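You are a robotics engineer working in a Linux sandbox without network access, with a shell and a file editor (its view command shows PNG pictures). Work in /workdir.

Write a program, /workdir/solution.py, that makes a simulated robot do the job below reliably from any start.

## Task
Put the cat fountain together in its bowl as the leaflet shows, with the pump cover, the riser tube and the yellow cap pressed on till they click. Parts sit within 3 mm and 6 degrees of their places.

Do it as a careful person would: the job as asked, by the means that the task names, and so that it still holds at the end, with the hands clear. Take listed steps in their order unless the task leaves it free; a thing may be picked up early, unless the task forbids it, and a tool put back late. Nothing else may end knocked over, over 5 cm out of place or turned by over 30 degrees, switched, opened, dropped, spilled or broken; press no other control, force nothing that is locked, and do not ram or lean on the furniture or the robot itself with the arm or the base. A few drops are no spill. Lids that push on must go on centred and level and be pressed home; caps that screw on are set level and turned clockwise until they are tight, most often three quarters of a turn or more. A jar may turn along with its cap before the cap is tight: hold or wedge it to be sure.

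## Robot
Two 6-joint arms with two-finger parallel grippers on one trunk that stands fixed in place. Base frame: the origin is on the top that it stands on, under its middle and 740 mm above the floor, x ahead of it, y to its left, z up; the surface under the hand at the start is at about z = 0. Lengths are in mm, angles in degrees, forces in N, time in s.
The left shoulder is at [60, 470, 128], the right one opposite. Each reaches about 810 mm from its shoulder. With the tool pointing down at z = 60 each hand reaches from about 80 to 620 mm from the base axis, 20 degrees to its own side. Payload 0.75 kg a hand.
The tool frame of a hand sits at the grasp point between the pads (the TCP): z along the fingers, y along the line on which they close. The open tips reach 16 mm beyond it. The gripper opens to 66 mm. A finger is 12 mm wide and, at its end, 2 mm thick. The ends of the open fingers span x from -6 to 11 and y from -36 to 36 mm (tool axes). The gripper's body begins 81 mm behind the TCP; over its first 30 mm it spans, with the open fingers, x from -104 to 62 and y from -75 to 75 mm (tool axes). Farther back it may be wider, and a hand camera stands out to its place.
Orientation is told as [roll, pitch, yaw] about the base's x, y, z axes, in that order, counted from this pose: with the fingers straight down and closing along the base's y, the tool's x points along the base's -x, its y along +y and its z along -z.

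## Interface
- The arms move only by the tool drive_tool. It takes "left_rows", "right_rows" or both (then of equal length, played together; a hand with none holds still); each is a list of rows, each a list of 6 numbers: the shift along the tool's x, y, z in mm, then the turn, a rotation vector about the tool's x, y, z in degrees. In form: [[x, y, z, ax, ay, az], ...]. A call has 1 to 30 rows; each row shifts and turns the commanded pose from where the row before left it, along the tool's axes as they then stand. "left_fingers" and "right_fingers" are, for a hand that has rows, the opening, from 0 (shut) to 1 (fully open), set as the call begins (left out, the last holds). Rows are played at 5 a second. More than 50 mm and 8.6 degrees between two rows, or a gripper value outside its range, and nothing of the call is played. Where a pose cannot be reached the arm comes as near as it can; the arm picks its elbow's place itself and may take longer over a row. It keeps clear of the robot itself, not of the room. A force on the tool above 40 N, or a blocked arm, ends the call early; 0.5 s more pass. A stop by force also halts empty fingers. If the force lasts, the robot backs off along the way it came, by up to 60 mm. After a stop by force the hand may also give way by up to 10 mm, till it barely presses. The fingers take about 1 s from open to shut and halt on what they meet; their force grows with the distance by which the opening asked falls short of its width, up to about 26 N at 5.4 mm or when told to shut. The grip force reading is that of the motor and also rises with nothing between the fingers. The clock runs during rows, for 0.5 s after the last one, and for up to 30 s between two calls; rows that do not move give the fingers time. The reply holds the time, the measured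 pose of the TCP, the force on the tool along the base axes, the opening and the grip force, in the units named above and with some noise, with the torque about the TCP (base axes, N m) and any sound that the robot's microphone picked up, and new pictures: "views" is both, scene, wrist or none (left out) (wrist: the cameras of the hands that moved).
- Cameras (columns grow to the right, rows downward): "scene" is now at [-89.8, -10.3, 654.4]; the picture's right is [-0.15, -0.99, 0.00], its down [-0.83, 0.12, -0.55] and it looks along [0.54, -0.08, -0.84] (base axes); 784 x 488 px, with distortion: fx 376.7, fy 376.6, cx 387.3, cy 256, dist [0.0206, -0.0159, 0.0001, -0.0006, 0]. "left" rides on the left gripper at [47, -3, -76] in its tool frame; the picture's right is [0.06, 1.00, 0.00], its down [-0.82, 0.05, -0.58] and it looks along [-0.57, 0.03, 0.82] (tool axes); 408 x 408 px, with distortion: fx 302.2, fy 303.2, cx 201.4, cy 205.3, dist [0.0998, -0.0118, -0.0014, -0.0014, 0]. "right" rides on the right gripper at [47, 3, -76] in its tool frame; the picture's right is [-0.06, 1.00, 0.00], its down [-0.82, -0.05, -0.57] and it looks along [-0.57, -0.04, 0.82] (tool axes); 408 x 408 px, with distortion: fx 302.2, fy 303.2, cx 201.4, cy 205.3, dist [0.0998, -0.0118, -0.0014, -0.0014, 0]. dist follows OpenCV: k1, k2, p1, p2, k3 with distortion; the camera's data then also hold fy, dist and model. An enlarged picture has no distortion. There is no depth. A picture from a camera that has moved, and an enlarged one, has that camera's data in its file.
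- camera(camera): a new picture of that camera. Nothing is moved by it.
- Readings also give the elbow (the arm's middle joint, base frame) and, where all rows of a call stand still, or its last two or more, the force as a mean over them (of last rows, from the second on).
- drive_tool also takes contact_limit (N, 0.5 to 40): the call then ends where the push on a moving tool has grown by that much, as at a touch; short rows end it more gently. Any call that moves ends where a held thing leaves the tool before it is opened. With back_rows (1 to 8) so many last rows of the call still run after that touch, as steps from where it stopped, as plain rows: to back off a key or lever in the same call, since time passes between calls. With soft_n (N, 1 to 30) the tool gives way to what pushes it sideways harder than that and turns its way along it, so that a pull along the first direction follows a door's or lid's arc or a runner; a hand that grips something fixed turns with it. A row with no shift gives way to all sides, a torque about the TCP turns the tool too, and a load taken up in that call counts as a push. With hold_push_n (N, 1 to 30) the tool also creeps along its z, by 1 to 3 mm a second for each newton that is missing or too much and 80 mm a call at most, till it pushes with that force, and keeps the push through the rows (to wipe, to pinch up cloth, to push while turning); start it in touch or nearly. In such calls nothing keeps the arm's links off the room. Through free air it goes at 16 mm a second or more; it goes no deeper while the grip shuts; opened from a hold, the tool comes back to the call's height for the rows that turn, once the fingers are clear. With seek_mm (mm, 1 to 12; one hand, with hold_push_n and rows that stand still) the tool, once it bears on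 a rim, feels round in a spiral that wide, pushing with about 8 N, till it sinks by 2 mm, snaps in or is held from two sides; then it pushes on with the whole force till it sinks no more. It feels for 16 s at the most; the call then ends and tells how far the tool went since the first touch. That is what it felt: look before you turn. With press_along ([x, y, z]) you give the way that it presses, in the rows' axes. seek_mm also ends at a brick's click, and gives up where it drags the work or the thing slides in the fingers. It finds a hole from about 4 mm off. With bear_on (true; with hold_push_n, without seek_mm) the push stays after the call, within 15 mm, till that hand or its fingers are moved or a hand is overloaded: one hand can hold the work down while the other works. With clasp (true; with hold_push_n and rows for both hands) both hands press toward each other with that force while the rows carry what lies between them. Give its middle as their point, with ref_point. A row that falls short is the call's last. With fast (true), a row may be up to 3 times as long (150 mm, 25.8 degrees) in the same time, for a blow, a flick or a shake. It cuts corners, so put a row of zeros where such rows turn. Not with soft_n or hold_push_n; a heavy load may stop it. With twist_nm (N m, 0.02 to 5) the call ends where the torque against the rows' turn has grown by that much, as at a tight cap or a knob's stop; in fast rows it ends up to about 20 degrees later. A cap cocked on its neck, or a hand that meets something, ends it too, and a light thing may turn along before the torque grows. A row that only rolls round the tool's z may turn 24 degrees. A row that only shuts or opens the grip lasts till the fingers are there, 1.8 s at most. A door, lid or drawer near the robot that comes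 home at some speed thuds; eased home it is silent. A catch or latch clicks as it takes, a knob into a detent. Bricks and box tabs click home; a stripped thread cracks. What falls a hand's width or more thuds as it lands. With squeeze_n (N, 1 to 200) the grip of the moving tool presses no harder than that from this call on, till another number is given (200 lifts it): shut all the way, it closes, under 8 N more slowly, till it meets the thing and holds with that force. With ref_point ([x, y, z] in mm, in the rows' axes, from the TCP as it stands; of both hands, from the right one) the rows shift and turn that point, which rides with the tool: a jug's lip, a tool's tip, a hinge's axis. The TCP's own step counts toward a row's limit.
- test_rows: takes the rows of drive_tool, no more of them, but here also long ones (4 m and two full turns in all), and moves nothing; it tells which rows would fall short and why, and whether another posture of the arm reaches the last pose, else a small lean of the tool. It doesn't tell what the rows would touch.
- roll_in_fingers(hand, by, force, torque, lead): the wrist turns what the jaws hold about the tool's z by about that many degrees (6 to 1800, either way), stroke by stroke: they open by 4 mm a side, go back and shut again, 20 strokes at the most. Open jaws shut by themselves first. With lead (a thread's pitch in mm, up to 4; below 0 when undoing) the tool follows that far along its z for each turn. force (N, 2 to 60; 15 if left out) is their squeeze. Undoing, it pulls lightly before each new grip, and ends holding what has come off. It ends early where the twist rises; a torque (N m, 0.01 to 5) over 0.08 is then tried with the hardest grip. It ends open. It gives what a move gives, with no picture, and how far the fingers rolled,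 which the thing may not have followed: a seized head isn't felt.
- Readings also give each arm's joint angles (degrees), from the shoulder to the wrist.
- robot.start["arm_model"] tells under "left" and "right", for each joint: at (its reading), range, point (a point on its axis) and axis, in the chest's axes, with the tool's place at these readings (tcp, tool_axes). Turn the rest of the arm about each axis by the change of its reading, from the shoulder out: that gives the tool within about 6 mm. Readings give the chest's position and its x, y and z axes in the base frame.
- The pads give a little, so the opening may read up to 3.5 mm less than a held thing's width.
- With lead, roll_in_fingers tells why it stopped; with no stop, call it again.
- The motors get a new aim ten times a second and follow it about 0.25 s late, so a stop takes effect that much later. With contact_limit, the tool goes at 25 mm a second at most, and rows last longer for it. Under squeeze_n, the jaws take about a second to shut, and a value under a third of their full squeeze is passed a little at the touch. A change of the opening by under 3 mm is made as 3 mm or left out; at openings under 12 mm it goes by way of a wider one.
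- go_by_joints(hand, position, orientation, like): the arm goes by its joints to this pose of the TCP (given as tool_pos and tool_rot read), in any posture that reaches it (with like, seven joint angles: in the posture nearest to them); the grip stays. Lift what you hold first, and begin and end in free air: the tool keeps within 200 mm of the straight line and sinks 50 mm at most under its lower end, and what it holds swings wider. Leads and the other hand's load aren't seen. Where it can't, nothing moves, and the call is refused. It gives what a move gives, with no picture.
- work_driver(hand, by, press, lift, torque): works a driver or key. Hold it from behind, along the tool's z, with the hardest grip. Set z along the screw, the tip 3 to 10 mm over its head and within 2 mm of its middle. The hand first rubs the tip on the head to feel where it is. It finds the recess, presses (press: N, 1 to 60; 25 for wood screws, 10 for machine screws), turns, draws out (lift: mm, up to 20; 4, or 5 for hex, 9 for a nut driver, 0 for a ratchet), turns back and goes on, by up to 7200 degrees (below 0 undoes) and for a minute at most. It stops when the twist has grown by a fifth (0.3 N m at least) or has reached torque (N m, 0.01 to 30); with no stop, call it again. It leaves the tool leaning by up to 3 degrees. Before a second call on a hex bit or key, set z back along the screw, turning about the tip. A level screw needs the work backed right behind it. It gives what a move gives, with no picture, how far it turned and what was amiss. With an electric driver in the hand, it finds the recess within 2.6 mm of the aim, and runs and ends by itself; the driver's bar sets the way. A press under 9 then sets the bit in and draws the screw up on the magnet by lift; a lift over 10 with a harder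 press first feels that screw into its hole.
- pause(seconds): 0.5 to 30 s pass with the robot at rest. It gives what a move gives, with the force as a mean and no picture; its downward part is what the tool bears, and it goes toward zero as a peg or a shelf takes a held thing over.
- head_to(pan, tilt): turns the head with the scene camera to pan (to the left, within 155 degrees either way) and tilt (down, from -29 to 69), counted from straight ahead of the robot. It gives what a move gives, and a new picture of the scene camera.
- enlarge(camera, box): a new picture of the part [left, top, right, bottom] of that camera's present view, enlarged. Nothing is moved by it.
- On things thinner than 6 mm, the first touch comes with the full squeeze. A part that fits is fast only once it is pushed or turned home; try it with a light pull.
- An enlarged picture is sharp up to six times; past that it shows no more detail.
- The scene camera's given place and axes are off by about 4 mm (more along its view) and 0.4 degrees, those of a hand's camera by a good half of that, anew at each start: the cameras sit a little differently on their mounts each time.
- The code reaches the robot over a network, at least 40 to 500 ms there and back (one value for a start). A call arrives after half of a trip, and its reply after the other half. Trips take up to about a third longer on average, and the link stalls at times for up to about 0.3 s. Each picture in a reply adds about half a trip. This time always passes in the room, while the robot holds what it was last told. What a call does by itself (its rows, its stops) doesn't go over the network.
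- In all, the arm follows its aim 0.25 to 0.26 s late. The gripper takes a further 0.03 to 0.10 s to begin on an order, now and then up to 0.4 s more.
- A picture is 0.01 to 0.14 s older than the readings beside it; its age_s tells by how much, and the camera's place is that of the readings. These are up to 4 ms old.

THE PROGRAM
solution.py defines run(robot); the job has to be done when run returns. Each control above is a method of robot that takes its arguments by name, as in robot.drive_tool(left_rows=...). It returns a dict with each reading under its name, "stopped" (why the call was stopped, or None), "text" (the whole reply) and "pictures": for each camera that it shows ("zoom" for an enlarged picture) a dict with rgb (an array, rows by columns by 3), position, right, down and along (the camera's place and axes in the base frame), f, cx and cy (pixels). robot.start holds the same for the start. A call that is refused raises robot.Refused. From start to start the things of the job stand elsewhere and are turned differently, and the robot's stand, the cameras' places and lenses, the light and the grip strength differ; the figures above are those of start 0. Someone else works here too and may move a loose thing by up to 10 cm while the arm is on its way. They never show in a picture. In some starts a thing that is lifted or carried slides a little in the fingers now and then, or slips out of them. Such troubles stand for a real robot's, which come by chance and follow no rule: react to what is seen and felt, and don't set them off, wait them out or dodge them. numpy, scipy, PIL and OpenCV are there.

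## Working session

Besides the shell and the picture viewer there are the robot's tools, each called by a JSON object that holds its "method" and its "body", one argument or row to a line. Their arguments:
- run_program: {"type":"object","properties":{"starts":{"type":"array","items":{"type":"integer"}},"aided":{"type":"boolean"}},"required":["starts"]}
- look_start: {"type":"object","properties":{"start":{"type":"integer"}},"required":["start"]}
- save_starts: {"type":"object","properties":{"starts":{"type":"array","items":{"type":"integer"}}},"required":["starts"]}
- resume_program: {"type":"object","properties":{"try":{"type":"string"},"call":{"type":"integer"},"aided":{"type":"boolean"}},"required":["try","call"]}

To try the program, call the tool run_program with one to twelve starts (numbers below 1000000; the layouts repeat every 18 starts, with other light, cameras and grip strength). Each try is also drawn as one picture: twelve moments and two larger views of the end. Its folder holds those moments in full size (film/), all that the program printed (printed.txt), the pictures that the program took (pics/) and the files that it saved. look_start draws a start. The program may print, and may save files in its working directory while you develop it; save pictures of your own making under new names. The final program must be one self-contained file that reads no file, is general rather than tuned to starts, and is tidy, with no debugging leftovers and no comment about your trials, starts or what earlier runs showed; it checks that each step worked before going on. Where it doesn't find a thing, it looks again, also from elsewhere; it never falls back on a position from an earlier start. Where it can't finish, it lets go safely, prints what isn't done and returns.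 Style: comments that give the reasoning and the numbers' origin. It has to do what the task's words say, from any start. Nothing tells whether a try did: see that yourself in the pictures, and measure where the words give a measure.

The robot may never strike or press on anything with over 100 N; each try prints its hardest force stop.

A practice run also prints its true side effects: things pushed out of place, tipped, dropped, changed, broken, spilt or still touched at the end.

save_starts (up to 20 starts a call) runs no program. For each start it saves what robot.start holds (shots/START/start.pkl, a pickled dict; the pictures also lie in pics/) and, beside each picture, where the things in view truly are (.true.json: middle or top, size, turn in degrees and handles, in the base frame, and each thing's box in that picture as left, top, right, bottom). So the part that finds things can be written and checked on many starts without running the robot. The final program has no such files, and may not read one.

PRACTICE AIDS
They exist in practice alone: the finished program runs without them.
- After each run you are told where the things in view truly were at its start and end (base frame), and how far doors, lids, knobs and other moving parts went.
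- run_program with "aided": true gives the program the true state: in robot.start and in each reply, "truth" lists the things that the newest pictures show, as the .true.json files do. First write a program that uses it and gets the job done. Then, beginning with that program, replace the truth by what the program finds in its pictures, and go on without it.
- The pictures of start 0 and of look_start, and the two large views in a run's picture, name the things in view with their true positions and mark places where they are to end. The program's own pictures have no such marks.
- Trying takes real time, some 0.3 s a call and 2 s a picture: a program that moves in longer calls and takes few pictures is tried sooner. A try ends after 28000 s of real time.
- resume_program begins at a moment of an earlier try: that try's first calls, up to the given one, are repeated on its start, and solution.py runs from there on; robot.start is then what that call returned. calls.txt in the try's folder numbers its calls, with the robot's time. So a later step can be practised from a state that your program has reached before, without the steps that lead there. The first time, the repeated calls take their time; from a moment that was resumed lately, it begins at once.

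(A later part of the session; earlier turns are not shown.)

```bash
cd /workdir/dev; cat m5_plan.py m6_cal.py m7_survey.py
```

```text
# ----------------------------------------------------------------------------
# Planning
# ----------------------------------------------------------------------------

class Thing:
    """A part and where it is."""

    def __init__(self, part, pose):
        self.part, self.pose = part, pose

    @property
    def solid(self):
        return self.part.shape, self.pose


# The trunk and the arms' bases, each with its foot: x, y, radius and height.
ROBOT_BODY = ((0, 0, 50, 12), (0, 0, 28, 500), (60, 470, 92, 60), (60, 470, 42, 170), (60, -470, 92, 60), (60, -470, 42, 170))


class Relief:
    """A map of how high things reach over the table, each grown sideways by 8 mm."""
    CELL, CORNER = 4.0, np.array([-300.0, -900.0])

    def __init__(self, things, least=0.0):
        self.heights = np.full((300, 450), least, np.float32)
        for x, y, radius, top in ROBOT_BODY:
            self.cover(ring(radius) + [x, y, 0], top)
        for thing in things:
            pose = thing.pose
            if thing.part is BOWL:
                for a, b in zip(ring(83), np.roll(ring(83), 1, 0)):
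                    self.cover(pose([a * 0.96, b * 0.96, b * 1.04, a * 1.04]), BOWL.shape.height)
                self.cover(pose(ring(80)), 15)
            elif thing.part is LEAFLET:
                for x in range(0, 190, 10):
                    self.cover(pose([(x, -210, 0), (x, 210, 0), (x + 10, 210, 0), (x + 10, -210, 0)]), min(1.73 * (x + 10), 265))
            else:
                corners = pose(thing.part.shape.corners)
                self.cover(corners, corners[:, 2].max())
        self.heights = cv2.dilate(self.heights, cv2.getStructuringElement(cv2.MORPH_ELLIPSE, (5, 5)))

    def cells(self, points):
        return np.clip(np.round((points[..., :2] - self.CORNER) / self.CELL).astype(np.int32), 0, np.array(self.heights.shape) - 1)

    def cover(self, points, top):
        layer = np.zeros_like(self.heights)
        cv2.fillConvexPoly(layer, cv2.convexHull(self.cells(points)[:, ::-1].astype(np.int32)), float(top))
        np.maximum(self.heights, layer, out=self.heights)

    def under(self, points):
        i, j = np.moveaxis(self.cells(points), -1, 0)
        return self.heights[i, j]

    def clearance(self, points):
        return float((points[:, 2] - self.under(points)).min())


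def ring(radius):
    a = np.radians(np.arange(0, 360, 15))
    return radius * np.column_stack([np.cos(a), np.sin(a), 0 * a])


def finger_points(width):
    return np.array([(x, side * (width / 2 + y), z) for side in (-1, 1)
                     for xs, y, z in (((-6, 11), 2, TIP), ((-9, 16), 11, -12)) for x in xs])


def hand_points(width):
    """Points on the hand above the fingers' ends: their roots, the camera, the body and the wrist."""
    roots = [(x, side * (width / 2 + 22), -48) for x in (-14, 10, 34) for side in (-1, 1)]
    camera = [(x, y, -60) for x in (33, 62) for y in (-20, 0, 20)]
    body = [(x, y, -81) for x in np.linspace(-104, 62, 9) for y in np.linspace(-75, 75, 8)]
    wrist = [(x, y, z) for x in (-60, 60) for y in (-40, 0, 40) for z in (-140, -200)]
    return np.array(roots + camera + body + wrist)


def underside(shape):
    """Points over a part's underside, close enough that the riser cannot pass between them."""
    hull = cv2.convexHull(shape.corners[:, :2].astype(np.float32))
    grid = np.arange(-80.0, 81.0, 16.0)
    return np.vstack([shape.corners] + [(x, y, 0) for x in grid for y in grid if cv2.pointPolygonTest(hull, (x, y), False) > 0])


def travel(arm, goal, things, load=np.zeros((0, 3)), **options):
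    """Takes the hand and its load (points in the tool's frame) to goal, over or round the things."""
    if not arm.command_known:
        arm.move(arm.pose.raised(30), speed=60)
        arm.jump(arm.pose)
    # Someone may have moved a low part, so all of the table counts as 28 mm high, as the holder's peg is.
    relief = Relief(things, 28.0)
    points = np.vstack([hand_points(arm.width), finger_points(arm.width), load])
    start = arm.pose
    ends = np.array([arm.solve(start), arm.solve(goal)])
    outs = np.array([start.p, goal.p]) - arm.shoulder
    polar = np.array([(norm(out[:2]), heading(out), out[2]) for out in outs])
    shares = np.linspace(0, 1, int(max(norm(goal.p - start.p) / 14, np.abs(ends[1] - ends[0]).max() / 5)) + 3)
    routes = []
    # The hand swings round its shoulder; drawn in or pushed out on the way it may get by lower.
    for bulge in (0, -60, 60, -120, -200):
        poses = []
        for share in shares:
            radius, azimuth, height = polar[0] + (polar[1] - polar[0]) * share
            place = arm.shoulder + yawed(azimuth) @ [radius + bulge * np.sin(np.pi * share), 0, height]
            poses.append(Pose(place, arm.chain(ends[0] + (ends[1] - ends[0]) * share)[0].R))
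        needs = np.array([max(0.0, 12.0 - relief.clearance(pose(points))) for pose in poses])
        # The hand is up two poses (about 25 mm) ahead of each obstacle, and climbs 20 mm a pose.
        apart = np.abs(np.arange(len(poses))[:, None] - np.arange(len(poses)))
        lifts = np.maximum((needs - 20.0 * np.maximum(apart - 2, 0)).max(1), 0.0)
        poses = [pose.raised(lift) for pose, lift in zip(poses, lifts)]
        routes.append((lifts.max() + 0.3 * abs(bulge) + 100.0 * max(0.0, -min(arm.ease(pose) for pose in poses)), poses, lifts))
        if routes[-1][0] < 18:
            break
    _, poses, lifts = min(routes, key=lambda route: route[0])
    if lifts[0] > 3:
        arm.move(poses[0], speed=100)
    if lifts[-1] > 3:
        arm.move(*poses[1:])
        return arm.move(goal, speed=80, **options)
    return arm.move(*poses[1:], **options)


def home(arm):
    """In front of its shoulder the hand is out of the scene camera's way."""
    return Pose(arm.shoulder + [240, 0, 110], TOOL_DOWN)


def park(arm, things):
    if norm(arm.pose.p - home(arm).p) > 30:
        travel(arm, home(arm), things)


class Plan:
    """A transfer: arm takes the part at source with its tool at grasp (part's frame), and sets it at goal."""

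    def __init__(self, cost, arm, grasp, source, goal, opening):
        self.cost, self.arm, self.grasp, self.source, self.goal, self.opening = cost, arm, grasp, source, goal, opening


def awkwardness(arm, tool, rise, relief, points):
    """How ill a pose of the tool suits the arm, which also has to reach rise mm above it."""
    above = tool.raised(rise)
    if norm(above.p - HAND * above.R[:, 2] - arm.shoulder) > 2 * FOREARM or arm.ease(above) < 1 or arm.ease(tool) < 1:
        return np.inf
    room = relief.clearance(tool(points))
    if room < 3:
        return np.inf
    q = arm.solve(tool)
    # A camera tells distance worst. If it looks from aside, that error is sideways, where it matters.
    oblique = np.degrees(np.arccos(-tool.R[2] @ SIGHT))
    # A nearly straight elbow steers badly; a rolled wrist only costs time.
    return (0.5 * max(0.0, 55 - arm.solve(above)[2]) + 0.6 * max(0.0, 15 - room) + max(0.0, oblique - 45)
            + 0.15 * abs(q[3]) + 0.04 * abs(q[5]))


def way_back(tool, source):
    """The way from which the tool comes to a part: from above, but along its fingers if it would not see it from there."""
    if source.tilt > OVERTURNED and tool.R[2] @ SIGHT > -0.4:
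        return tool.R[:, 2] / min(tool.R[2, 2], -0.6)
    return UP


def crowding(part, tool, relief):
    """A cost for how near the open fingers come to other things, and the best opening.

    The relief is 8 mm wider than the things, so a low cost means little room, not yet a touch.
    """
    options = []
    for cost, spare in ((0, 22), (6, 9)):
        opening = part.opening(spare)
        points = tool(np.vstack([finger_points(opening), finger_points(part.width) * [0.3, 1, 1]]))
        overlap = np.maximum(relief.under(points) - points[:, 2] - 8, 0).sum()
        options.append((cost + 0.5 * overlap if overlap < 120 and points[:, 2].min() > -4 else np.inf, opening))
    return min(options)


def transfers(arms, part, sources, goals, rise, relief):
    """The ways to bring the part from any source to any goal, coming down from rise mm above; the best first."""
    closed, opened = hand_points(part.width + 12), hand_points(min(part.width + 22, OPEN))
    plans = []
    for slant, grasp in part.grasps(sources[0], goals[0]):
        if len(plans) > 40 and slant > min(plan.cost for plan in plans) + 8:
            break
        for arm in arms:
            last, goal = min(((awkwardness(arm, goal @ grasp, rise, relief, closed), goal) for goal in goals), key=lambda c: c[0])
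            for source in sources if last < np.inf else ():
                tool = source @ grasp
                first = max(awkwardness(arm, tool.shifted(way_back(tool, source) * back), 70 - back, relief, opened)
                            for back in ((0, 70) if source.tilt > OVERTURNED else (0,)))
                crowd, opening = crowding(part, tool, relief) if first < np.inf else (np.inf, 0)
                if crowd < np.inf:
                    plans.append(Plan(slant + 0.5 * first + crowd + last, arm, grasp, source, goal, opening))
    return sorted(plans, key=lambda plan: plan.cost)


# ----------------------------------------------------------------------------
# Calibration
# ----------------------------------------------------------------------------

def adjust(arms, sightings, rough):
    """Fits joint offsets and camera mounts so that all sightings show one level bowl on the table.

    A sighting is (arm, joint readings, the bowl in the camera's frame). Returns the bowl's place
    and each sighting's miss in mm.
    """
    middle = BOWL.shape.middle
    mounts = {arm: arm.told_mount for arm in arms}

    def misses(x):
        out = []
        for arm, q, seen in sightings:
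            own = x[3 + 12 * arms.index(arm):][:12]
            bowl = arm.chain(q + own[:6])[0] @ mounts[arm].nudged(own[6:]) @ seen
            # A sighting is good to about 0.2 mm and 0.1 degrees.
            out.append(np.r_[(bowl(middle) - middle - x[:3]) / 0.2, np.degrees(bowl.R[:2, 2]) / 0.1])
        return np.array(out)

    # What the robot's description allows: some degrees at the joints, some mm at the cameras.
    start = np.r_[rough, np.zeros(12 * len(arms))]
    allowed = np.r_[6, 6, 0.3, np.tile([2, 1, 1, 3, 3, 3, 3, 2, 4, 0.3, 0.3, 0.3], len(arms))]
    x = least_squares(lambda x: np.r_[misses(x).ravel(), (x - start) / allowed], start, loss="soft_l1", x_scale=allowed).x
    for k, arm in enumerate(arms):
        arm.offsets, arm.mount_error = x[3 + 12 * k:9 + 12 * k], x[9 + 12 * k:15 + 12 * k]
    return x[:3], 0.2 * np.linalg.norm(misses(x)[:, :3], axis=1)


def sight_bowl(arm, view, place, sure):
    """The bowl near place, in a picture of a hand whose pose is as yet unsure by some degrees."""
    along = unit(place - view.pose.p)
    tilts, depths = ((0,), (-4, 0, 4)) if sure else ((-5, -2.5, 0, 2.5, 5), (-12, -6, 0, 6, 12))
    middle = BOWL.shape.middle
    guesses = [Pose(place + middle + along * d, turn([a, b, 0])) @ Pose(-middle) for a in tilts for b in tilts for d in depths]
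    return locate(view, BOWL.shape, guesses, 15 if sure else 35, spread_of(10, 10, 3, 0.1), level=False, tries=6)


# Lean, sideways lean, roll and distance from the bowl for the calibration's pictures: the leans
# tell the camera's height on the hand, the rolls its place across, the distances the elbow's offset.
CALIBRATION_VIEWS = [(5, 0, 0, 230), (20, 10, 25, 190), (0, 10, 70, 210), (-8, 0, 30, 170),
                     (22, -8, 0, 260), (0, -10, -70, 210), (18, -10, -35, 180), (-8, 0, 0, 180)]


def viewpoint(arm, place, relief, lean, sideways, roll, distance):
    """A pose from which the hand's camera looks at place, leaning more where the arm needs it."""
    for more in range(0, 40, 3):
        axes = turn(unit((place - arm.shoulder) * [1, 1, 0]) * sideways) @ arm.facing(place, lean + more, roll)
        camera = Pose(R=axes) @ arm.mount
        pose = Pose(place + UP * 40 - camera.p - camera.R[:, 2] * distance, axes)
        pose.p[2] = max(pose.p[2], 135.0)
        if arm.ease(pose) > 3 and relief.clearance(pose(hand_points(OPEN))) > 35:
            return pose
    return None


def calibrate(rig, place, things):
    """Calibrates both arms on the bowl, which stands near place. Returns its true place."""
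    sightings, relief = [], Relief(things)
    for arm in rig.arms:
        for spec in CALIBRATION_VIEWS:
            pose = viewpoint(arm, place, relief, *spec)
            if pose is None:
                continue
            view = arm.view(travel(arm, pose, things, views="wrist")["pictures"][arm.hand])
            fit = sight_bowl(arm, view, place, arm.calibrated)
            if fit.share > 0.55:
                sightings.append((arm, view.joints, view.pose.inv() @ fit.pose))
                place, misses = adjust(rig.arms, sightings, place)
                arm.calibrated = sum(s[0] is arm for s in sightings) >= 4
        park(arm, things)
        if not arm.calibrated or np.sort(misses)[-2] > 1.5:
            raise Trouble(f"the {arm.hand} hand's pictures of the bowl do not agree")
    note("cal", place, round(misses.max(), 1), len(misses), *[a.offsets for a in rig.arms])
    return place


# ----------------------------------------------------------------------------
# Finding the things on the table
# ----------------------------------------------------------------------------

class Head:
    """The scene camera. Its tilt of 55 degrees shows all of the table that the hands reach."""

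    def __init__(self, rig):
        self.rig, self.told, self.error = rig, None, np.zeros(3)

    def look(self, points=None, margin=10.0):
        if points is None:
            view = View(self.rig.call("head_to", pan=0, tilt=55)["pictures"]["scene"])
            self.told = view.pose
        else:
            view = View(self.rig.enlarged("scene", self.told.shifted(self.error), points, margin))
        view.pose = view.pose.shifted(self.error)
        return view


def table_grid(step):
    """Points over the part of the table that the hands can reach, and a little more."""
    return np.stack(np.meshgrid(np.arange(-60, 780, step), np.arange(-660, 661, step), [0.0], indexing="ij"), -1)[:, :, 0]


def tones(view):
    """Brightness, redness and blueness of each pixel, as logarithms."""
    logs = np.log(view.image + 4.0)
    return np.dstack([logs.mean(2), logs[..., 0] - logs[..., 1], np.maximum(logs[..., 2] - logs[..., 1], -1.4)])


def wood_tone(view):
    """The table's tone. The parts' colours count from it, which takes out the light and the camera's cast."""
    uv = view.project(table_grid(8.0))
    seen = view.sample(uv[view.open_at(uv)], tones(view))
    # Wood is reddish and low in blue under any of the cameras' colour casts.
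    wood = seen[(seen[:, 1] > 0.02) & (np.abs(seen[:, 2] + 0.35) < 0.2)]
    return np.median(wood if len(wood) else seen, 0)


def off_colour(tone, part):
    """How far tones lie from the part's, in tolerances. Shade changes brightness far more than hue."""
    return (tone - part.colour) / (0.4 * np.abs(part.colour) + [0.35, 0.06, 0.06])


def blur_others(view, part, wood):
    """Blurs away the edges that are not near the part's hue. Brightness is no guide: in the bowl white looks dark."""
    own = (np.linalg.norm(off_colour(tones(view) - wood, part)[..., 1:], axis=2) < 1.5).astype(np.uint8)
    own = cv2.dilate(cv2.erode(own, np.ones((3, 3), np.uint8)), np.ones((19, 19), np.uint8))
    keep = cv2.GaussianBlur(own.astype(np.float32), (0, 0), 3)[..., None]
    view.image = keep * view.image + (1 - keep) * cv2.GaussianBlur(view.image, (0, 0), 8)


def likeness(view, off, unknown):
    """From 1 for pixels whose tone is well within its tolerance (off < 1) to 0."""
    like = (1 / (1 + (off ** 2).sum(2) ** 2)).astype(np.float32)
    like[view.hidden > 0] = like[[0, -1]] = like[:, [0, -1]] = unknown
    return like


def likely_places(view, tone, part, least=0.05):
    """Poses at which the part's outline is filled with its colour and has wood round it, the best first."""
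    own = likeness(view, off_colour(tone, part), 0.0)
    # Wood looks paler where it is lit more.
    wood = likeness(view, (tone - tone[..., :1].clip(-0.1, 0.3) * [0, -0.2, 0.35]) / [0.7, 0.13, 0.14], 0.4)
    own, shape = own * (1 - wood), part.shape
    grid = table_grid(np.clip(shape.radius / 6, 3, 10))
    rests = [pose @ Pose(-shape.middle * [1, 1, 0])
             for pose in turned(Pose(UP * part.rest), range(0, 360, 20) if part is CARTRIDGE else [0])]
    # Spots a little within the outline: each lies a fifth of the way from one corner to another.
    pairs = np.random.default_rng(0).choice(shape.corners, (2, 60))
    spots = 0.8 * pairs[0] + 0.2 * pairs[1]
    merits = []
    for rest in rests:
        corners = rest(shape.corners)
        inner = np.mean([view.sample(view.project(grid + spot), own) for spot in rest(spots)], 0)
        outline = []
        for way in ring(1.0)[::2]:
            # The outline is made by the part's foot on the near side and by its top on the far side.
            near, far = (corners[np.argmax(corners @ (way + UP * slant))] for slant in (-0.5, 0.5))
            outline.append(grid + 9 * way + np.where(((grid - view.pose.p) @ way > 0)[..., None], far, near))
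        outline = [a + (b - a) * share for a, b in zip(outline, np.roll(outline, 1, 0))
                   for share in np.linspace(0, 1, int(np.abs(b - a).mean() / 12) + 1, endpoint=False)]
        merits.append(inner * np.mean([view.sample(view.project(spot), wood) for spot in outline], 0) ** 2)
    best, merit = np.argmax(merits, 0), np.max(merits, 0)
    peaks = np.argwhere((merit == cv2.dilate(merit, np.ones((9, 9), np.uint8))) & (merit > least))
    peaks = peaks[np.argsort(-merit[tuple(peaks.T)])]
    return [rests[best[i, j]].shifted(grid[i, j]) for i, j in peaks]


def confirm(eye, part, place, known):
    """The fit of the part near place in an enlarged picture."""
    shape = part.shape
    view = eye.look(place(shape.corners), 15 + shape.radius)
    # Steps of turn move the part's rim by about 4 mm.
    step = max(4.0, 230 / shape.radius)
    angles = np.arange(-40, 41, step) if part is CARTRIDGE else np.arange(0, part.period or 1, step)
    guesses = [pose.raised(up) @ Pose(-shape.middle) for pose in turned(place @ Pose(shape.middle), angles) for up in (-4, 0, 4)]
    others = [thing.solid for thing in known if thing.part is BOWL]
    return locate(view, shape, guesses, 10 + 0.15 * shape.radius, spread_of(5, 3, 0.3, 5 if part.period else 0.01), others, tries=8)


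def find_leaflet(view, bowl):
    """The leaflet stands somewhere behind the bowl and faces the robot."""
    guesses = [Pose(bowl.pose.p + [x, y, 0], yawed(angle))
               for x in range(110, 300, 30) for y in range(-150, 151, 60) for angle in range(-15, 16, 3)]
    fit = locate(view, LEAFLET.shape, guesses, 35, spread_of(20, 2, 0.5, 4), [bowl.solid], tries=12)
    note("leaflet", fit, fit.pose.p, round(fit.pose.yaw))
    return [Thing(LEAFLET, fit.pose.upright())] if fit.share > 0.25 else []


def hide_robot(view, arms):
    for x, y, radius, top in ROBOT_BODY:
        # Above 80 mm the trunk leans back, out of the pictures.
        view.hide(np.vstack([ring(radius), ring(radius) + UP * min(top, 80)]) + [x, y, 0], 2)
    for arm in arms:
        for piece in arm.pieces():
            view.hide(piece, 2)


def search(eye, wanted, known):
    """The wanted parts that a camera shows among the known things."""
    view = eye.look()
    hide_robot(view, [arm for arm in eye.rig.arms if arm is not eye])
    tone, found = tones(view) - wood_tone(view), []
    # A large part has room for a small one of its colour, so the large ones are taken out first.
    for part in sorted(wanted, key=lambda part: -part.shape.radius):
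        for thing in known + found:
            view.hide(thing.pose(thing.part.shape.corners), 2)
        for place in likely_places(view, tone, part)[:3]:
            fit = confirm(eye, part, place, known + found)
            note("confirm", part.name, fit, fit.pose.p, round(fit.pose.yaw))
            if fit.share > 0.4:
                found.append(Thing(part, fit.pose.upright()))
                if part is BOWL:
                    found += find_leaflet(view, found[-1])
                break
    return found
```

```bash
cd /workdir/dev; sed -n 1,340p m8_job.py
```

```text
# ----------------------------------------------------------------------------
# The job
# ----------------------------------------------------------------------------

# The leaflet's order, and for each part the one in the fountain by which it is lined up.
STEPS = [(PUMP, BOWL), (IMPELLER, PUMP), (COVER, PUMP), (SLEEVE, COVER), (RISER, COVER), (CARRIER, RISER),
         (CARTRIDGE, CARRIER), (CARTRIDGE, CARRIER), (DISH, RISER), (FLOWER, RISER), (CAP, RISER)]
FOUND, CLEAR, PLAUSIBLE = 0.62, 0.5, 0.33       # shares of a right fit are 0.45 to 0.9, those of a wrong one up to 0.3
PATIENCE = 7        # so many setbacks in a row end the job


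def measure(arm, shape, pose, spread, span, steps, others):
    """Fits the shape near pose to a close picture of the arm's camera.

    steps: lists of nudges to the pose to start from; a list is tried only if those before it fit badly.
    """
    view = arm.look(pose(shape.corners), span + 8)
    best = Fit(pose)
    for step in steps:
        fit = locate(view, shape, [pose.nudged(nudge) for nudge in step], span, spread,
                     [other.solid for other in others], level=False, tries=4 + len(step) // 20, expected=pose)
        best = max(best, fit, key=lambda fit: fit.merit)
        if best.merit > CLEAR:
            break
    return best


def nudges(way, shifts, yaws=(0,), tilts=((0, 0, 0),)):
    return [np.r_[way * shift, np.add(tilt, UP * yaw)] for shift in shifts for yaw in yaws for tilt in tilts]


def yaws_of(part, most):
    """Turns of up to most degrees, in steps that move the part's rim by 3 mm at most."""
    step = min(170 / part.shape.radius, 5.0)
    count = int(min(most, part.period / 2) / step + 0.5)
    return np.arange(-count, count + 1) * step


def leaning(angle):
    return [(0, 0, 0)] + list(ring(angle)[::3])


def falls(part):
    """Groups of tilts at which a fallen part may lie: first those on a flat top, then those propped on something."""
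    if part is RISER:
        return [(0,), (90,)], [(50, 70, 110, 130)]
    if part.waist:
        return [(0,), (part.waist[2],), (180,)], [(12, 24), (152, 166), (40, 60, 120, 140)]
    return [(0,)], [(12, 24), (36, 48)]


def attitudes(part, tilts, yaw):
    """Axes in which a part that fell with this yaw may lie at these tilts."""
    yaws = yaw + np.arange(0, min(part.period, 90) or 1, np.clip(170 / part.shape.radius, 5, 15)) - min(part.period, 90) / 2
    return [yawed(way) @ pitched(tilt) @ yawed(spin) for tilt in tilts
            for way in np.linspace(0, 360, 1 + int(36 * np.sin(np.radians(tilt))), endpoint=False)
            for spin in yaws - way * bool(part.period)]


class Job:
    def __init__(self, robot):
        self.rig = Rig(robot)
        self.head = Head(self.rig)
        self.loose = []         # things that are not fitted
        self.built = []         # the bowl, and the parts that are fitted in it
        self.rim = None         # the bowl's pose as the scene camera sees it
        self.holder = None      # where the riser stands on its holder
        self.arm = None         # the arm at work
        self.held = None        # the thing in its fingers, in the tool's frame
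        self.released = None    # the pose in which this step's part last left the fingers
        self.snaps = 0          # the clicks heard before this step

    @property
    def things(self):
        return self.loose + self.built

    @property
    def steps_left(self):
        return STEPS[max(len(self.built) - 1, 0):]

    @property
    def clicked(self):
        return self.rig.snaps > self.snaps

    def last(self, part):
        return [thing for thing in self.built if thing.part is part][-1]

    def lying(self, part):
        return [thing for thing in self.loose if thing.part is part]

    def missing(self, part):
        return len(self.lying(part)) < sum(step[0] is part for step in self.steps_left)

    def park(self):
        for arm in self.rig.arms:
            park(arm, self.things)

    def choose(self, arm):
        """Sets this arm to work; the other makes way."""
        if self.arm not in (None, arm):
            park(self.arm, self.things)
        self.arm = arm

    def go(self, arm, goal):
        """Takes this arm to goal with what it holds."""
        self.choose(arm)
        load = self.held.pose(underside(self.held.part.shape)) if self.held else np.zeros((0, 3))
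        travel(arm, goal, self.things, load)
        arm.jump(goal)

    # Looking from afar

    def prepare(self):
        """Finds the things, and calibrates the arms and the scene camera on the bowl."""
        for arm in self.rig.arms:
            arm.jump(home(arm))
        self.head.error = np.zeros(3)
        self.loose = search(self.head, [BOWL] + [part for part, _ in STEPS], [])
        if not self.lying(BOWL) or not self.lying(LEAFLET):
            raise Trouble("the bowl and the leaflet are not in sight")
        bowl = self.lying(BOWL)[0]
        before = self.rim_near(bowl.pose, 8, spread_of(5, 3, 0.3, 0.01))
        place = calibrate(self.rig, bowl.pose.p * [1, 1, 0], self.things)
        if norm(self.rim_near(before, 8).p - before.p) > 1.5:
            raise Trouble("the bowl was moved during the calibration")
        self.head.error = place - before.p
        self.rim = Pose(place, before.R)
        for thing in self.loose:
            thing.pose = thing.pose.shifted(self.head.error)
        self.loose.remove(bowl)
        self.built = [Thing(BOWL, Pose(place))]
        self.holder = next((thing.pose.p for thing in self.lying(RISER)), None)

    def rim_near(self, pose, span, spread=spread_of(5, 0.1, 0.05, 0.01)):
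        """The bowl's pose by its rim, as the scene camera sees it. While an arm hides it, nothing is learnt."""
        view = self.head.look(pose(RIM.corners), span + 80)
        hide_robot(view, self.rig.arms)
        if self.held:
            view.hide((self.arm.pose @ self.held.pose)(self.held.part.shape.corners), 4)
        if len(visible_edges(view, RIM, pose)[0]) < 50:
            return pose
        fit = locate(view, RIM, [pose], span, spread, tries=4 + span // 8, expected=pose)
        note("rim", fit, pose)
        if fit.share < 0.25:
            raise Trouble("the bowl is not where it was")
        return fit.pose

    def check_bowl(self):
        if norm((self.rim_near(self.rim, 10).p - self.rim.p)[:2]) > 3:
            raise Trouble("the bowl is not where it was")

    def shift_fountain(self, by):
        for thing in self.built:
            thing.pose = thing.pose.shifted(by)

    def survey(self):
        """Finds the bowl and the loose parts afresh."""
        self.park()
        # A wide picture is too coarse to tell the rim from the carrier's edge, so a close one follows.
        shift = (self.rim_near(self.rim_near(self.rim, 130), 10).p - self.rim.p) * [1, 1, 0]
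        if norm(shift) > 3:
            self.rim = self.rim.shifted(shift)
            self.shift_fountain(shift)
        parts = [part for part, _ in self.steps_left]
        # From here an overturned part may pass for an upright one, so one that was handled is left to retrieve.
        wanted = [part for part in parts if not (self.released and part is parts[0])]
        before, self.loose = self.loose, find_leaflet(self.head.look(), self.built[0]) or self.lying(LEAFLET)
        self.loose += search(self.head, wanted, self.things)
        # A hand's camera may have measured the earlier poses more exactly, or where this camera cannot see.
        for old in before:
            same = [new for new in self.lying(old.part) if old.part.apart(new.pose, old.pose) < 12]
            if same:
                same[0].pose = old.pose
            elif self.missing(old.part):
                self.loose.append(old)

    def look_around(self, part):
        """Seeks a part with the hands' cameras: first behind the bowl, where the scene camera cannot see."""
        bowl = self.built[0].pose.p
        spots = [(bowl + [130, 0, 0], arm) for arm in self.rig.arms]
        spots += [(arm.shoulder * [1, 1, 0] + yawed(arm.side * azimuth) @ [radius, 0, 0], arm) for arm in self.rig.arms
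                  for radius, azimuth in ((480, 0), (480, 35), (450, 75), (250, 60), (250, 0))]
        for spot, arm in spots:
            pose = viewpoint(arm, spot, Relief(self.things), -5, 0, 0, 300)
            if pose is not None:
                self.go(arm, pose)
                self.loose += search(arm, [part], self.things)
                if not self.missing(part):
                    return
        raise Trouble(f"the {part.name} is nowhere to be seen")

    def spots(self, eye, part, least):
        """Where this camera shows the part's colour on the table, with at least this merit."""
        view = eye.look()
        hide_robot(view, [arm for arm in self.rig.arms if arm is not eye])
        tone = tones(view) - wood_tone(view)
        for thing in self.things:
            view.hide(thing.pose(thing.part.shape.corners), 2)
        return [pose(part.shape.middle) for pose in likely_places(view, tone, part, least)[:2]]

    def retrieve(self, part):
        """Seeks a part that has left the fingers: where its colour shows clearly, where it fell, and in the bowl."""
        def places():
            yield from self.spots(self.head, part, 0.4)
            yield self.released(part.shape.middle)
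            yield from self.spots(self.arm, part, 0.3)
            yield self.built[0].pose.p
            yield from self.spots(self.arm, part, 0.3)
            self.park()
            yield from self.spots(self.head, part, 0.1)

        best, seen = Fit(self.released), []
        for place in places():
            if all(norm((place - other)[:2]) > 45 for other in seen):
                seen.append(place)
                best = max(best, self.examine(part, place * [1, 1, 0]), key=lambda fit: fit.evidence)
            if best.share > FOUND:
                break
        note("FOUND", round(best.share, 2), best.pose(part.shape.middle), round(best.pose.tilt))
        if best.share > 0.45:
            self.loose.append(Thing(part, best.pose))

    # Looking closely

    def examine(self, part, place):
        """The best fit of the part within 70 mm of a place: also on top of other things, tilted or overturned."""
        shape = part.shape
        top = max([0] + [thing.pose(thing.part.shape.corners)[:, 2].max() for thing in self.things if thing.part is not LEAFLET
                         and norm((thing.pose(thing.part.shape.middle) - place)[:2]) < 50 + shape.radius + thing.part.shape.radius])
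        for arm in sorted(self.rig.arms, key=lambda arm: norm(place - arm.shoulder)):
            pose = viewpoint(arm, place + UP * (0.7 * top - 30), Relief(self.things), -24, 0, 0, 190 + shape.radius / 2)
            if pose is not None:
                break
        else:
            return Fit(self.released)
        self.go(arm, pose)
        view = arm.look(place + UP * top / 2, 70 + shape.radius)
        blur_others(view, part, wood_tone(arm.look()))
        for thing in self.things:
            if thing.part is part:
                view.hide(thing.pose(shape.corners), 0)
        solids, best = [thing.solid for thing in self.built], Fit(self.released)

        def judge(fit):
            return fit.evidence if self.has_room(part, fit.pose) else -np.inf

        for groups in falls(part):
            for tilts in groups if best.share < FOUND else ():
                guesses = [part.resting(place + UP * level, axes) for axes in attitudes(part, tilts, self.released.yaw)
                           for level in np.arange(0, top + 1, 8 if tilts == (0,) else 16)]
                rough = locate(view, shape, guesses, 70, spread_of(5, 5, 4, 4), solids, tries=40, judge=judge)
                note("rough", part.name, rough, rough.pose.p, round(rough.pose.tilt))
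                # Only a chamfer tells a lying riser's top from its foot.
                poses = [rough.pose, part.upended(rough.pose)] if part is RISER and any(tilts) else [rough.pose]
                for pose in poses if rough.share > PLAUSIBLE else ():
                    steps = [nudges(self.sight_line(pose), (-6, -3, 0, 3, 6), yaws_of(part, 4), leaning(4))]
                    best = max(best, self.sight_near(part, pose, 6, steps), key=judge)
        return best

    def has_room(self, part, pose):
        """Whether the part can be there; a fit to the edges of some other part lies inside that."""
        # A picture may tell the height 5 mm too low.
        corners = pose.raised(5)(part.shape.corners)
        return corners[:, 2].min() > 0 and all(thing.part.shape.contains(thing.pose.inv()(corners)).mean() < 0.1 for thing in self.things)

    def sight_line(self, pose):
        return unit(pose.p - (self.arm.pose @ self.arm.mount).p)

    def sight_near(self, part, pose, span, steps, spread=(5, 4, 2, 4)):
        """Fits a part that is not yet fitted."""
        spread = spread_of(*spread[:3], spread[3] if part.period else 0.01, pose.R)
        fit = measure(self.arm, part.shape, pose, spread, span, steps, self.built)
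        note("near", part.name, fit, pose)
        return fit

    def sight_loose(self, thing, span):
        part, way = thing.part, self.sight_line(thing.pose)
        steps = [nudges(way, (-4, 0, 4), yaws_of(part, 6)), nudges(way, (-12, -8, 0, 8, 12), yaws_of(part, 25))]
        fit = self.sight_near(part, thing.pose, span, steps if span > 4 else [nudges(way, (0,))], (5, 4, 0.7, 4))
        # An overturned part shows the camera its shaded side.
        if fit.share < (PLAUSIBLE if thing.pose.tilt < OVERTURNED else 0.25):
            self.loose.remove(thing)
            raise Trouble(f"the {part.name} is not where it was")
        thing.pose = fit.pose.upright() if fit.pose.tilt < 3 else fit.pose

    def check_hold(self):
        """Measures how the part sits in the fingers: it may have slid or turned in them."""
        arm, part = self.arm, self.held.part
        tilts = [arm.pose.R[:, 1] * angle for angle in (0, -5, 5, -10, 10, -16, 16)]
        steps = [nudges(-UP, (0, 3, 6, -3)), nudges(-UP, (0, 4, 8, 12, -4), yaws_of(part, 8), tilts)]
        fit = self.sight_near(part, arm.pose @ self.held.pose, 4, steps, (2, 3, 2, 2))
        if fit.share < 0.3:
            raise Trouble(f"the {part.name} does not sit in the fingers")
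        self.held.pose = arm.pose.inv() @ fit.pose

    def inspect(self, part, seat):
        """The pose in which the part has come to rest."""
        steps = [nudges(UP, (0,), yaws_of(part, 4 if part is CARTRIDGE else 45)),
                 nudges(UP, (0, 4, 8, 13, -4), yaws_of(part, 6), leaning(10)), nudges(UP, (8, 13, 18), [0], ring(22))]
        fit = self.sight_near(part, seat, 4, steps, (2, 1.5, 2, 3))
        if fit.share < PLAUSIBLE:
            raise Trouble(f"the {part.name} is not to be seen in its place")
        return fit.pose

    def remeasure(self, thing, spread, span, steps):
        # A part that went askew may lie on top of it.
        others = [other for other in self.things if other is not thing and norm((other.pose.p - thing.pose.p)[:2]) < 80]
        fit = measure(self.arm, thing.part.shape, thing.pose, spread, span, steps, others)
        note("sight", thing.part.name, fit, thing.pose)
        if fit.share < PLAUSIBLE:
            raise Trouble(f"the {thing.part.name} is not where it was")
        return fit.pose

    def sight_frame(self, frame):
        """Takes the whole fountain to be where the hand's camera sees this thing of it."""
        steps = [nudges(self.sight_line(frame.pose), (-2.5, 0, 2.5), yaws_of(frame.part, most)) for most in (0, 15)]
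        pose = self.remeasure(frame, spread_of(3, 2, 0.3, 2 if frame.part.period else 0.01), 6, steps)
        self.shift_fountain(pose(frame.part.shape.middle) - frame.pose(frame.part.shape.middle))

    def sight_under(self, under):
        """The pump has play in the bowl, and the riser on it may lean by 3 degrees."""
        part = under.part
        steps = [nudges(UP, (0,), yaws_of(part, most), leaning(2.5)[:None if part is RISER else 1]) for most in (2, 90)]
        under.pose.p[2] = self.built[0].pose.p[2] + part.seat
        under.pose = self.remeasure(under, spread_of(1.5, 0.4, 2 if part is RISER else 0.5, 2 if part.period else 0.01), 4, steps)

    def sight(self, plan, part, under):
        """Measures the fountain from where the hand will be with the part, so that the arm's errors cancel.

        Returns the part's seat, and its pose as it first meets the thing under.
        """
        self.check_bowl()
        self.go(plan.arm, (plan.goal @ plan.grasp).raised(self.rise(part) if part is CARTRIDGE else part.lead - part.seat + 20))
        # A wide thing tells its distance best: that is the bowl, till the dish covers it.
        self.sight_frame(self.last(DISH if part in (FLOWER, CAP) else BOWL))
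        if under.part is not BOWL:
            self.sight_under(under)
        seat = min(self.seats(part), key=lambda seat: abs(wrap(seat.yaw - plan.goal.yaw)))
        entry = seat.raised(part.lead - part.seat)
        if part is not CARTRIDGE:
```

```bash
cd /workdir/dev; sed -n 341,700p m8_job.py; cat log.py dbg.py
```

```text
            entry.p[:2] = under.pose([0, 0, under.part.shape.height])[:2]
        # The carrier and the dish end in the middle of the bowl; the others stay on what they met.
        return seat if part in (CARRIER, DISH) else entry.raised(part.seat - part.lead), entry

    # Planning

    def seats(self, part):
        """The poses that are right for the part."""
        place = self.built[0].pose.p + UP * part.seat
        if part is CARTRIDGE:
            # Half a millimetre out from the rib leaves it the same play all round.
            sides = [Pose(place, yawed(self.last(CARRIER).pose.yaw + angle)) @ Pose([0.6, 0, 0]) for angle in (90, 270)]
            taken = [thing.pose.yaw for thing in self.built if thing.part is CARTRIDGE]
            return [side for side in sides if all(abs(wrap(side.yaw - yaw)) > 90 for yaw in taken)]
        if part in (DISH, FLOWER):
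            # As on the leaflet, the slots are in line with the rib and the petals with the slots.
            yaw = self.last(CARRIER if part is DISH else DISH).pose.yaw
            return turned(Pose(place), yaw + np.arange(0, 360, 30))
        return turned(Pose(place), range(0, 360, 15))

    def rise(self, part):
        """How far above its seat a part has to come in: over the rim, or over the riser."""
        top = max(thing.pose.p[2] + thing.part.shape.height for thing in self.built)
        return max(part.lead + 20, top + 14) - part.seat

    def relief_without(self, thing):
        return Relief([other for other in self.things if other is not thing])

    def plan(self, thing, goals, rise=50):
        plans = transfers(self.rig.arms, thing.part, thing.part.alike(thing.pose), goals, rise, self.relief_without(thing))
        return next(filter(self.allows, plans[:60]), None)

    def allows(self, plan):
        """Asks the robot about picks near its trunk or the arm's base."""
        arm, tool = plan.arm, plan.source @ plan.grasp
        if norm(tool.p[:2]) > 230 and norm((tool.p - arm.shoulder)[:2]) > 230:
            return True
        self.choose(arm)
        out = unit((tool.p - arm.shoulder) * [1, 1, 0])
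        before = Pose(arm.shoulder + 260 * out + UP * 80, tool.R)
        # Each pose is tried 4 mm to the worse, for the survey is not exact.
        worse = -4 * (unit(tool.p * [1, 1, 0]) if norm(tool.p[:2]) < 230 else out)
        return arm.admits(before, tool.raised(60).shifted(worse), tool.shifted(worse))

    def bare_places(self, thing, near, tilt=0.0, apart=55):
        """For ten spots of bare table with room for the thing and the fingers, the nearest first, its poses there."""
        relief, room = self.relief_without(thing), max(thing.part.shape.radius, thing.part.shape.height / 2) + 22
        spots = table_grid(20.0).reshape(-1, 3)
        disc = np.vstack([ring(radius) for radius in np.arange(room, 0, -12)])
        bare = (relief.under(spots[:, None] + disc).max(1) == 0) & (spots[:, 0] > 100) & (np.abs(spots[:, 1]) < 620 - room)
        if self.holder is not None:
            # The holder is as pale as the table and may be turned any way: it reaches 84 mm from the riser.
            bare &= np.linalg.norm((spots - self.holder)[:, :2], axis=1) > 84 + room
        chosen = []
        for spot in sorted(spots[bare], key=lambda spot: norm(spot - near)):
            if len(chosen) < 10 and all(norm(spot - other) > apart for other in chosen):
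                chosen.append(spot)
        return [[thing.part.resting(spot, yawed(way) @ thing.part.tipped(tilt)) for way in range(0, 360, 15)] for spot in chosen]

    def relay(self, thing, goals, rise, apart=55):
        """The first half of the best way to the goals by a stop on the table, and a cost for all of it."""
        part, relief, options = thing.part, self.relief_without(thing), []
        tilt = part.nearest_rest(thing.pose.tilt)
        for stops in self.bare_places(thing, np.array([220.0, 0, 0]), tilt, apart):
            costs = {}
            for plan in transfers(self.rig.arms, part, stops, goals, rise, relief):
                costs.setdefault(plan.source, plan.cost)
            good = [pose for stop in costs if costs[stop] < min(costs.values()) + 6 for pose in part.alike(stop)[:1 if tilt else None]]
            first = good and self.plan(thing, good[:48])
            if first:
                # Only the second half needs to be exact; the stop itself counts for 12.
                options.append((0.3 * first.cost + 12 + min(costs.values()), first))
        return min(options, key=lambda option: option[0], default=(np.inf, None))

    # Handling

    def pick(self, plan, thing):
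        """Takes the thing and lifts it."""
        arm, part, thing.pose = plan.arm, thing.part, plan.source
        tool = thing.pose @ plan.grasp
        clear = thing.pose(part.shape.corners)[:, 2].max() - tool(finger_points(part.width))[:, 2].min() + 12
        back = way_back(tool, thing.pose)
        self.go(arm, tool.shifted(back * (clear + 35)))
        self.sight_loose(thing, 14)
        plan.source = thing.pose
        if not self.allows(plan):
            raise Trouble(f"the {part.name} is too near the robot for this grip")
        arm.move((thing.pose @ plan.grasp).shifted(back * clear), speed=80, width=plan.opening)
        self.sight_loose(thing, 4)
        tool = thing.pose @ plan.grasp
        arm.move(tool.raised(4), speed=40)
        arm.line_up(np.zeros(3), tool.p, within=0.8)
        arm.dip(arm.pose.p[2] - tool.p[2])
        arm.fingers(OPEN if part.hollow else 0)
        note("grip", arm.pose.minus(tool)[:3], arm.width, part.width)
        self.loose.remove(thing)
        self.held = Thing(part, arm.pose.inv() @ thing.pose)
        if not part.fills(arm.width):
            self.let_go()
            raise Trouble(f"the fingers missed the {part.name}")
        # Closing fingers bring the part to their middle.
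        self.held.pose.p[1] -= self.held.pose([part.grip[0], 0, part.grip[1]])[1]
        arm.move(arm.pose.raised(25), speed=50)
        self.check_hold()

    def give_up_hold(self):
        if self.held:
            self.released, self.held = self.arm.pose @ self.held.pose, None

    def let_go(self):
        """Opens the fingers, only a little at first for the sake of what is beside them, and rises."""
        arm = self.arm
        slack = arm.width + (-11 if self.held and self.held.part.hollow else 11)
        self.give_up_hold()
        if not arm.command_known:
            arm.jump(arm.pose)
        arm.fingers(slack)
        arm.move(arm.pose.raised(35), speed=50)
        arm.fingers(OPEN)

    def set_down(self, pose):
        """Puts the held part on the table."""
        arm, part, lift = self.arm, self.held.part, -1.5
        self.go(arm, (pose @ self.held.pose.inv()).raised(40))
        try:
            self.check_hold()
        except Trouble:
            # It hangs lower than it was taken, by an amount that the camera cannot tell.
            lift = 8
        arm.move((pose @ self.held.pose.inv()).raised(lift), speed=30)
        self.loose.append(Thing(part, pose))
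        self.let_go()
        return self.loose[-1]

    def stand_up(self, thing):
        """Rights an overturned part by quarter turns: the hand takes it leaning one way and sets it down leaning the other."""
        for _ in range(5):
            if thing.pose.tilt < OVERTURNED:
                return
            tilt = thing.part.waist[2] if thing.pose.tilt > 120 else 0
            goals = sum(self.bare_places(thing, thing.pose.p * [1, 1, 0], tilt, 110)[:6], [])
            plan = goals and (self.plan(thing, goals) or self.relay(thing, goals[::2], 50, 130)[1])
            if not plan:
                break
            note("TURN", plan.arm.hand, round(plan.cost), round(180 - plan.grasp.tilt), round(plan.goal.tilt), plan.goal.p)
            self.pick(plan, thing)
            thing = self.set_down(plan.goal)
        raise Trouble(f"the {thing.part.name} is overturned and cannot be stood up")

    def lower(self, seat, entry):
        """Lines the held part up and lowers it toward its seat. Tells whether it went in."""
        arm, part, held = self.arm, self.held.part, self.held.pose
        tool, lead = seat @ held.inv(), part.lead - part.seat
        if min(arm.ease(tool), arm.ease(tool.raised(lead + 5))) < -3:
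            raise Trouble(f"the {part.name} sits too badly in the fingers")

        def height():
            return (arm.pose @ held).p[2] - seat.p[2]

        point = part.shape.middle * [1, 1, 0]
        arm.move((entry @ held.inv()).raised(5), speed=30)
        arm.line_up(held(point), entry(point))
        arm.dip(height() - lead + 3)
        note("lined up", (arm.pose @ held).minus(entry))
        # Where the fingertips would meet something first, the part falls the last few millimetres.
        tips = tool(finger_points(part.width))[:, 2].min() - (seat.p[2] - part.seat)
        end = max(-2.0, part.stop + 1 - tips)
        # The first 10 mm show whether it is in, at under 10 N if it is not.
        for stage in [lead - 10, end] if lead - 10 > end + 5 else [end]:
            arm.move(tool.shifted((entry.p - seat.p) * stage / lead), speed=25)
            note("down", round(stage, 1), (arm.pose @ held).minus(seat), arm.force)
            if height() > max(stage, 0) + 4.5:
                return False
        return True

    def insert(self, seat, entry):
        """Brings the held part to its seat and lets go."""
        arm, part = self.arm, self.held.part
        self.go(arm, (seat @ self.held.pose.inv()).raised(self.rise(part)))
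        self.check_bowl()
        ahead = 2.0 * unit(arm.pose.R[:, 0] * [1, 1, 0])
        # What fails twice is likely mismeasured, and most so along the camera's line of sight.
        for shift in (0 * ahead, 0 * ahead, ahead, -ahead, np.cross(UP, ahead), np.cross(ahead, UP)):
            arm.move((entry @ self.held.pose.inv()).raised(20), speed=60)
            arm.jump(arm.pose)
            self.check_hold()
            if self.lower(seat.shifted(shift), entry.shifted(shift)):
                return self.let_go()
        raise Trouble(f"the {part.name} does not go in")

    def pusher(self, thing):
        """The arm, the pose of its tool and the point of its tips for pressing on the thing's top."""
        relief, options = self.relief_without(thing), []
        for arm in self.rig.arms:
            for lean in range(0, 36, 5):
                for roll in (0, 45, -45, 90, -90):
                    axes = arm.facing(thing.pose.p, lean, roll)
                    # Leaning tips touch with their lower corner.
                    point = np.array([PAD - 6 * np.tanh(20 * axes[2, 0]), 0, TIP])
                    tool = Pose(thing.pose([0, 0, thing.part.push[1]]), axes) @ Pose(-point)
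                    options.append((lean + awkwardness(arm, tool, 40, relief, hand_points(OPEN)), arm, tool, point))
        cost, arm, tool, point = min(options, key=lambda option: option[0])
        if cost == np.inf:
            raise Trouble(f"no hand can press on the {thing.part.name}")
        return arm, tool, point

    def push(self, thing):
        """Presses a part home, ever harder. The fingertips bear on its top: gripped, it would slide up them."""
        part, (width, height) = thing.part, thing.part.push
        arm, tool, point = self.pusher(thing)
        self.go(arm, tool.raised(40))
        thing.pose = self.inspect(part, thing.pose)
        # The last of these forces comes close to the robot's stop at 40 N.
        for force in (18, 24, 30, 34):
            if not self.needs_push(thing):
                return
            # A picture tells distance worst, but the top's height is known: about 1 mm above where it clicks.
            top = thing.pose([0, 0, height])
            way = self.sight_line(Pose(top))
            top += way / way[2] * np.clip(self.built[0].pose.p[2] + part.seat + height + 1 - top[2], -3, 3)
            tool = tool.shifted(top - tool(point))
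            arm.move(tool.raised(part.shape.height - height + 15), speed=60, width=width)
            arm.move(tool.raised(6), speed=30)
            arm.line_up(point, top)
            arm.dip(arm.pose(point)[2] - top[2] + 3)
            note("push", force, arm.hand, round(180 - tool.tilt), arm.pose(point) - top, arm.force)
            arm.press(top, force)
            note("pushed", arm.pose(point) - top)
            arm.move(arm.pose.raised(30), speed=50)
            arm.move(tool.raised(35), speed=20, width=OPEN)
            arm.jump(arm.pose)
            thing.pose = self.inspect(part, thing.pose)
        if part is RISER and self.sits(thing) and not self.clicked:
            # Upside down it goes on just as well, but has no catch.
            thing.pose = part.upended(thing.pose)

    def sits(self, thing, above=4.5, tilt=4.5):
        """Whether the thing is in its place. The seats leave under 3 mm of play; the rest is for the camera's errors."""
        seat = min(self.seats(thing.part), key=lambda seat: thing.part.apart(thing.pose, seat))
        off = thing.pose(thing.part.shape.middle) - seat(thing.part.shape.middle)
        return norm(off[:2]) < 5 and -4.5 < off[2] < above and thing.pose.tilt < tilt

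    def is_home(self, thing):
        return self.sits(thing) and (self.clicked or not thing.part.push)

    def needs_push(self, thing):
        return thing.part.push and self.sits(thing, 9, 8) and not self.is_home(thing)

    def accept(self, thing):
        """Counts the thing as fitted if it is in its place, and has clicked where it should."""
        if self.needs_push(thing):
            self.push(thing)
        if not self.is_home(thing):
            return False
        self.loose.remove(thing)
        self.built.append(thing)
        self.released, self.snaps = None, self.rig.snaps
        return True

    def add(self, part, under):
        """Fetches the part and fits it."""
        if self.missing(part) and self.released:
            self.retrieve(part)
        if self.missing(part):
            self.look_around(part)
        for thing in self.lying(part):
            if self.accept(thing):
                return
            self.stand_up(thing)
        seats, rise = self.seats(part), self.rise(part)
        # Of two cartridges the more awkward one goes first, while it has the choice of sides; but one
        # that lies askew in the fountain goes before all.
        plan, thing = max(((self.plan(thing, seats, rise), thing) for thing in self.lying(part)),
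                          key=lambda option: (option[1].pose.p[2] > 30, option[0].cost if option[0] else -1))
        # Off its holder the riser stands unsafely, so it makes a stop only if it has to.
        if plan is None or plan.cost > 15 and part is not RISER:
            cost, first = self.relay(thing, seats, rise)
            note("RELAY", part.name, plan and round(plan.cost), cost)
            if cost < (plan.cost if plan else np.inf):
                self.pick(first, thing)
                thing = self.set_down(first.goal)
                plan = self.plan(thing, seats, rise)
        if plan is None:
            raise Trouble(f"no hand can bring the {part.name} to its place")
        note("PLAN", part.name, plan.arm.hand, round(plan.cost), round(180 - plan.grasp.tilt))
        seat, entry = self.sight(plan, part, self.last(under))
        self.pick(plan, thing)
        self.insert(seat, entry)
        self.loose.append(Thing(part, self.inspect(part, seat)))
        if not self.accept(self.loose[-1]):
            raise Trouble(f"the {part.name} is not seated")

    def free_hand(self):
        """Puts down what the hand still holds, and opens it."""
        arm = self.arm
        if self.held and not self.held.part.fills(arm.width):
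            self.give_up_hold()
        if arm is None or arm.width > OPEN - 3:
            return
        if self.held:
            thing, grasp = Thing(self.held.part, arm.pose @ self.held.pose), self.held.pose.inv()
            relief, near = self.relief_without(thing), (arm.shoulder + 0.6 * (thing.pose.p - arm.shoulder)) * [1, 1, 0]
            for poses in self.bare_places(thing, near, thing.part.nearest_rest(thing.pose.tilt)):
                costs = [awkwardness(arm, pose @ grasp, 50, relief, hand_points(OPEN)) for pose in poses]
                if min(costs) < np.inf:
                    self.set_down(poses[np.argmin(costs)])
                    return
        self.let_go()


def run(robot):
    job = Job(robot)
    troubles = 0
    while job.steps_left and troubles < PATIENCE:
        try:
            if not job.built:
                job.prepare()
            elif troubles:
                job.free_hand()
                job.survey()
            job.add(*job.steps_left[0])
            troubles = 0
        except (Trouble, robot.Refused) as trouble:
            print(f"Trouble: {trouble}")
            troubles += 1
    try:
        job.free_hand()
        job.park()
    except (Trouble, robot.Refused) as trouble:
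        print(f"Trouble: {trouble}")
    if job.steps_left:
        print("Not fitted:", ", ".join(part.name for part, _ in job.steps_left))
    else:
        print("The fountain is put together.")
import pickle
np.set_printoptions(suppress=True,precision=2,linewidth=200)
class Log:
    def __init__(s,robot):
        s.robot=robot; s.start=robot.start; s.Refused=robot.Refused; s.log=[('start',{},s.strip(robot.start))]; s.n=0
    def strip(s,r):
        r=dict(r); r['pictures']={k:{a:b for a,b in p.items() if a!='rgb'} for k,p in r.get('pictures',{}).items()}; return r
    def __getattr__(s,name):
        def f(**kw):
            s.n+=1
            try: r=getattr(s.robot,name)(**kw)
            except s.Refused as e:
                s.log.append((name,kw,{'refused':str(e)})); raise
            s.log.append((name,kw,s.strip(r))); return r
        return f
    def save(s): pickle.dump(s.log,open('log.pkl','wb'))
DBG=[]; ROBOT=[None]
_locate=locate
def locate(view,shape,guesses,span,spread,others=(),**kw):
    f=_locate(view,shape,guesses,span,spread,others,**kw); f.dbg=[view,shape,f,others]; return f
LAST=[]; VIEWS=[]; JOB=[]
_init=Job.__init__
def _i(s,r): _init(s,r); JOB[:]=[s]
Job.__init__=_i
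import sys
def note(*a):
    if a[0]=='near': a=({'sight_loose':'pick','check_hold':'hold'}.get(sys._getframe(2).f_code.co_name,sys._getframe(2).f_code.co_name),)+a[1:]
    out=[]
    for k,x in enumerate(a):
        if isinstance(x,Fit):
            ref=a[k+1] if k+1<len(a) and isinstance(a[k+1],Pose) else x.pose
            out.append('%.2f/%d'%(x.share,x.count)+' d'+str(np.round(x.pose.minus(ref),1)))
            LAST=getattr(x,'dbg',None)
            if LAST:
                VIEWS.append((ROBOT[0].n,a[0],a[1] if isinstance(a[1],str) else '',LAST[0].pose.p,LAST[0].pose.R,x.pose.p,x.pose.R,x.share,[(t.part.name,t.pose.p,t.pose.R) for t in JOB[0].built] if JOB else []))
                view,shape,f,others=LAST; im=view.rgb.copy(); im[view.hidden>0]=im[view.hidden>0]*0.7+[0,0,60]
                for u in view.project(x.pose(visible_edges(view,shape,x.pose,others,7.)[0])): cv2.circle(im,tuple(np.round(u*16).astype(int)),18,(255,0,0),-1,cv2.LINE_AA,4)
                im=cv2.resize(im,(300,300),interpolation=cv2.INTER_AREA); t='%d %s %.2f'%(ROBOT[0].n,a[0],x.share)
                cv2.putText(im,t,(3,14),0,0.5,(255,255,255),3); cv2.putText(im,t,(3,14),0,0.5,(200,0,0),1); DBG.append(im)
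        elif isinstance(x,Pose): pass
        elif isinstance(x,np.ndarray): out.append(str(np.round(x,1)))
        else: out.append(str(x))
    open('notes.txt','a').write('%d %s\n'%(ROBOT[0].n,' '.join(' '.join(out).split())))
def dump():
    pickle.dump((VIEWS,[(a.offsets,a.mount_error) for a in JOB[0].rig.arms]),open('views.pkl','wb'))
    for p in range(0,len(DBG),24):
        ims=DBG[p:p+24]; ims+= [ims[0]*0]*(-len(ims)%6)
        cv2.imwrite('fits%d.jpg'%(p//24),np.vstack([np.hstack(ims[r:r+6]) for r in range(0,len(ims),6)])[...,::-1])
HOLDER=Part('holder',Shape([],lines=box((-29,-22,0),(81,22,12))),(0,0,0),360)
NAMES={'fountain bowl':BOWL,'fountain pump':PUMP,'impeller':IMPELLER,'foam sleeve':SLEEVE,'filter carrier':CARRIER,'filter cartridge':CARTRIDGE,'drinking dish':DISH,'fountain flower':FLOWER,'pump cover':COVER,'riser tube':RISER,'bubbler cap':CAP,'drying holder':HOLDER,'leaflet':LEAFLET}
def true_things(T):
    out=[]
    for t in T:
        p=NAMES[t['name']]; c=np.array([*t['centre'][:2],t['foot_top_z'][0]]); pose=Pose(c,yawed(t['yaw']))
        if p is CARTRIDGE: pose=pose@Pose(R=yawed(90))@Pose([-38.2,0,0])
        if p is HOLDER: pose=pose@Pose([-26,0,0])
        if p is LEAFLET: pose=pose@Pose(R=yawed(90))@Pose([-96.5,0,0])
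        out.append(Thing(p,pose))
    return out
_print=print
def print(*a):
    _print(ROBOT[0].n,*a); _print(ROBOT[0].n,'>>>',*a,file=open('notes.txt','a'))
```

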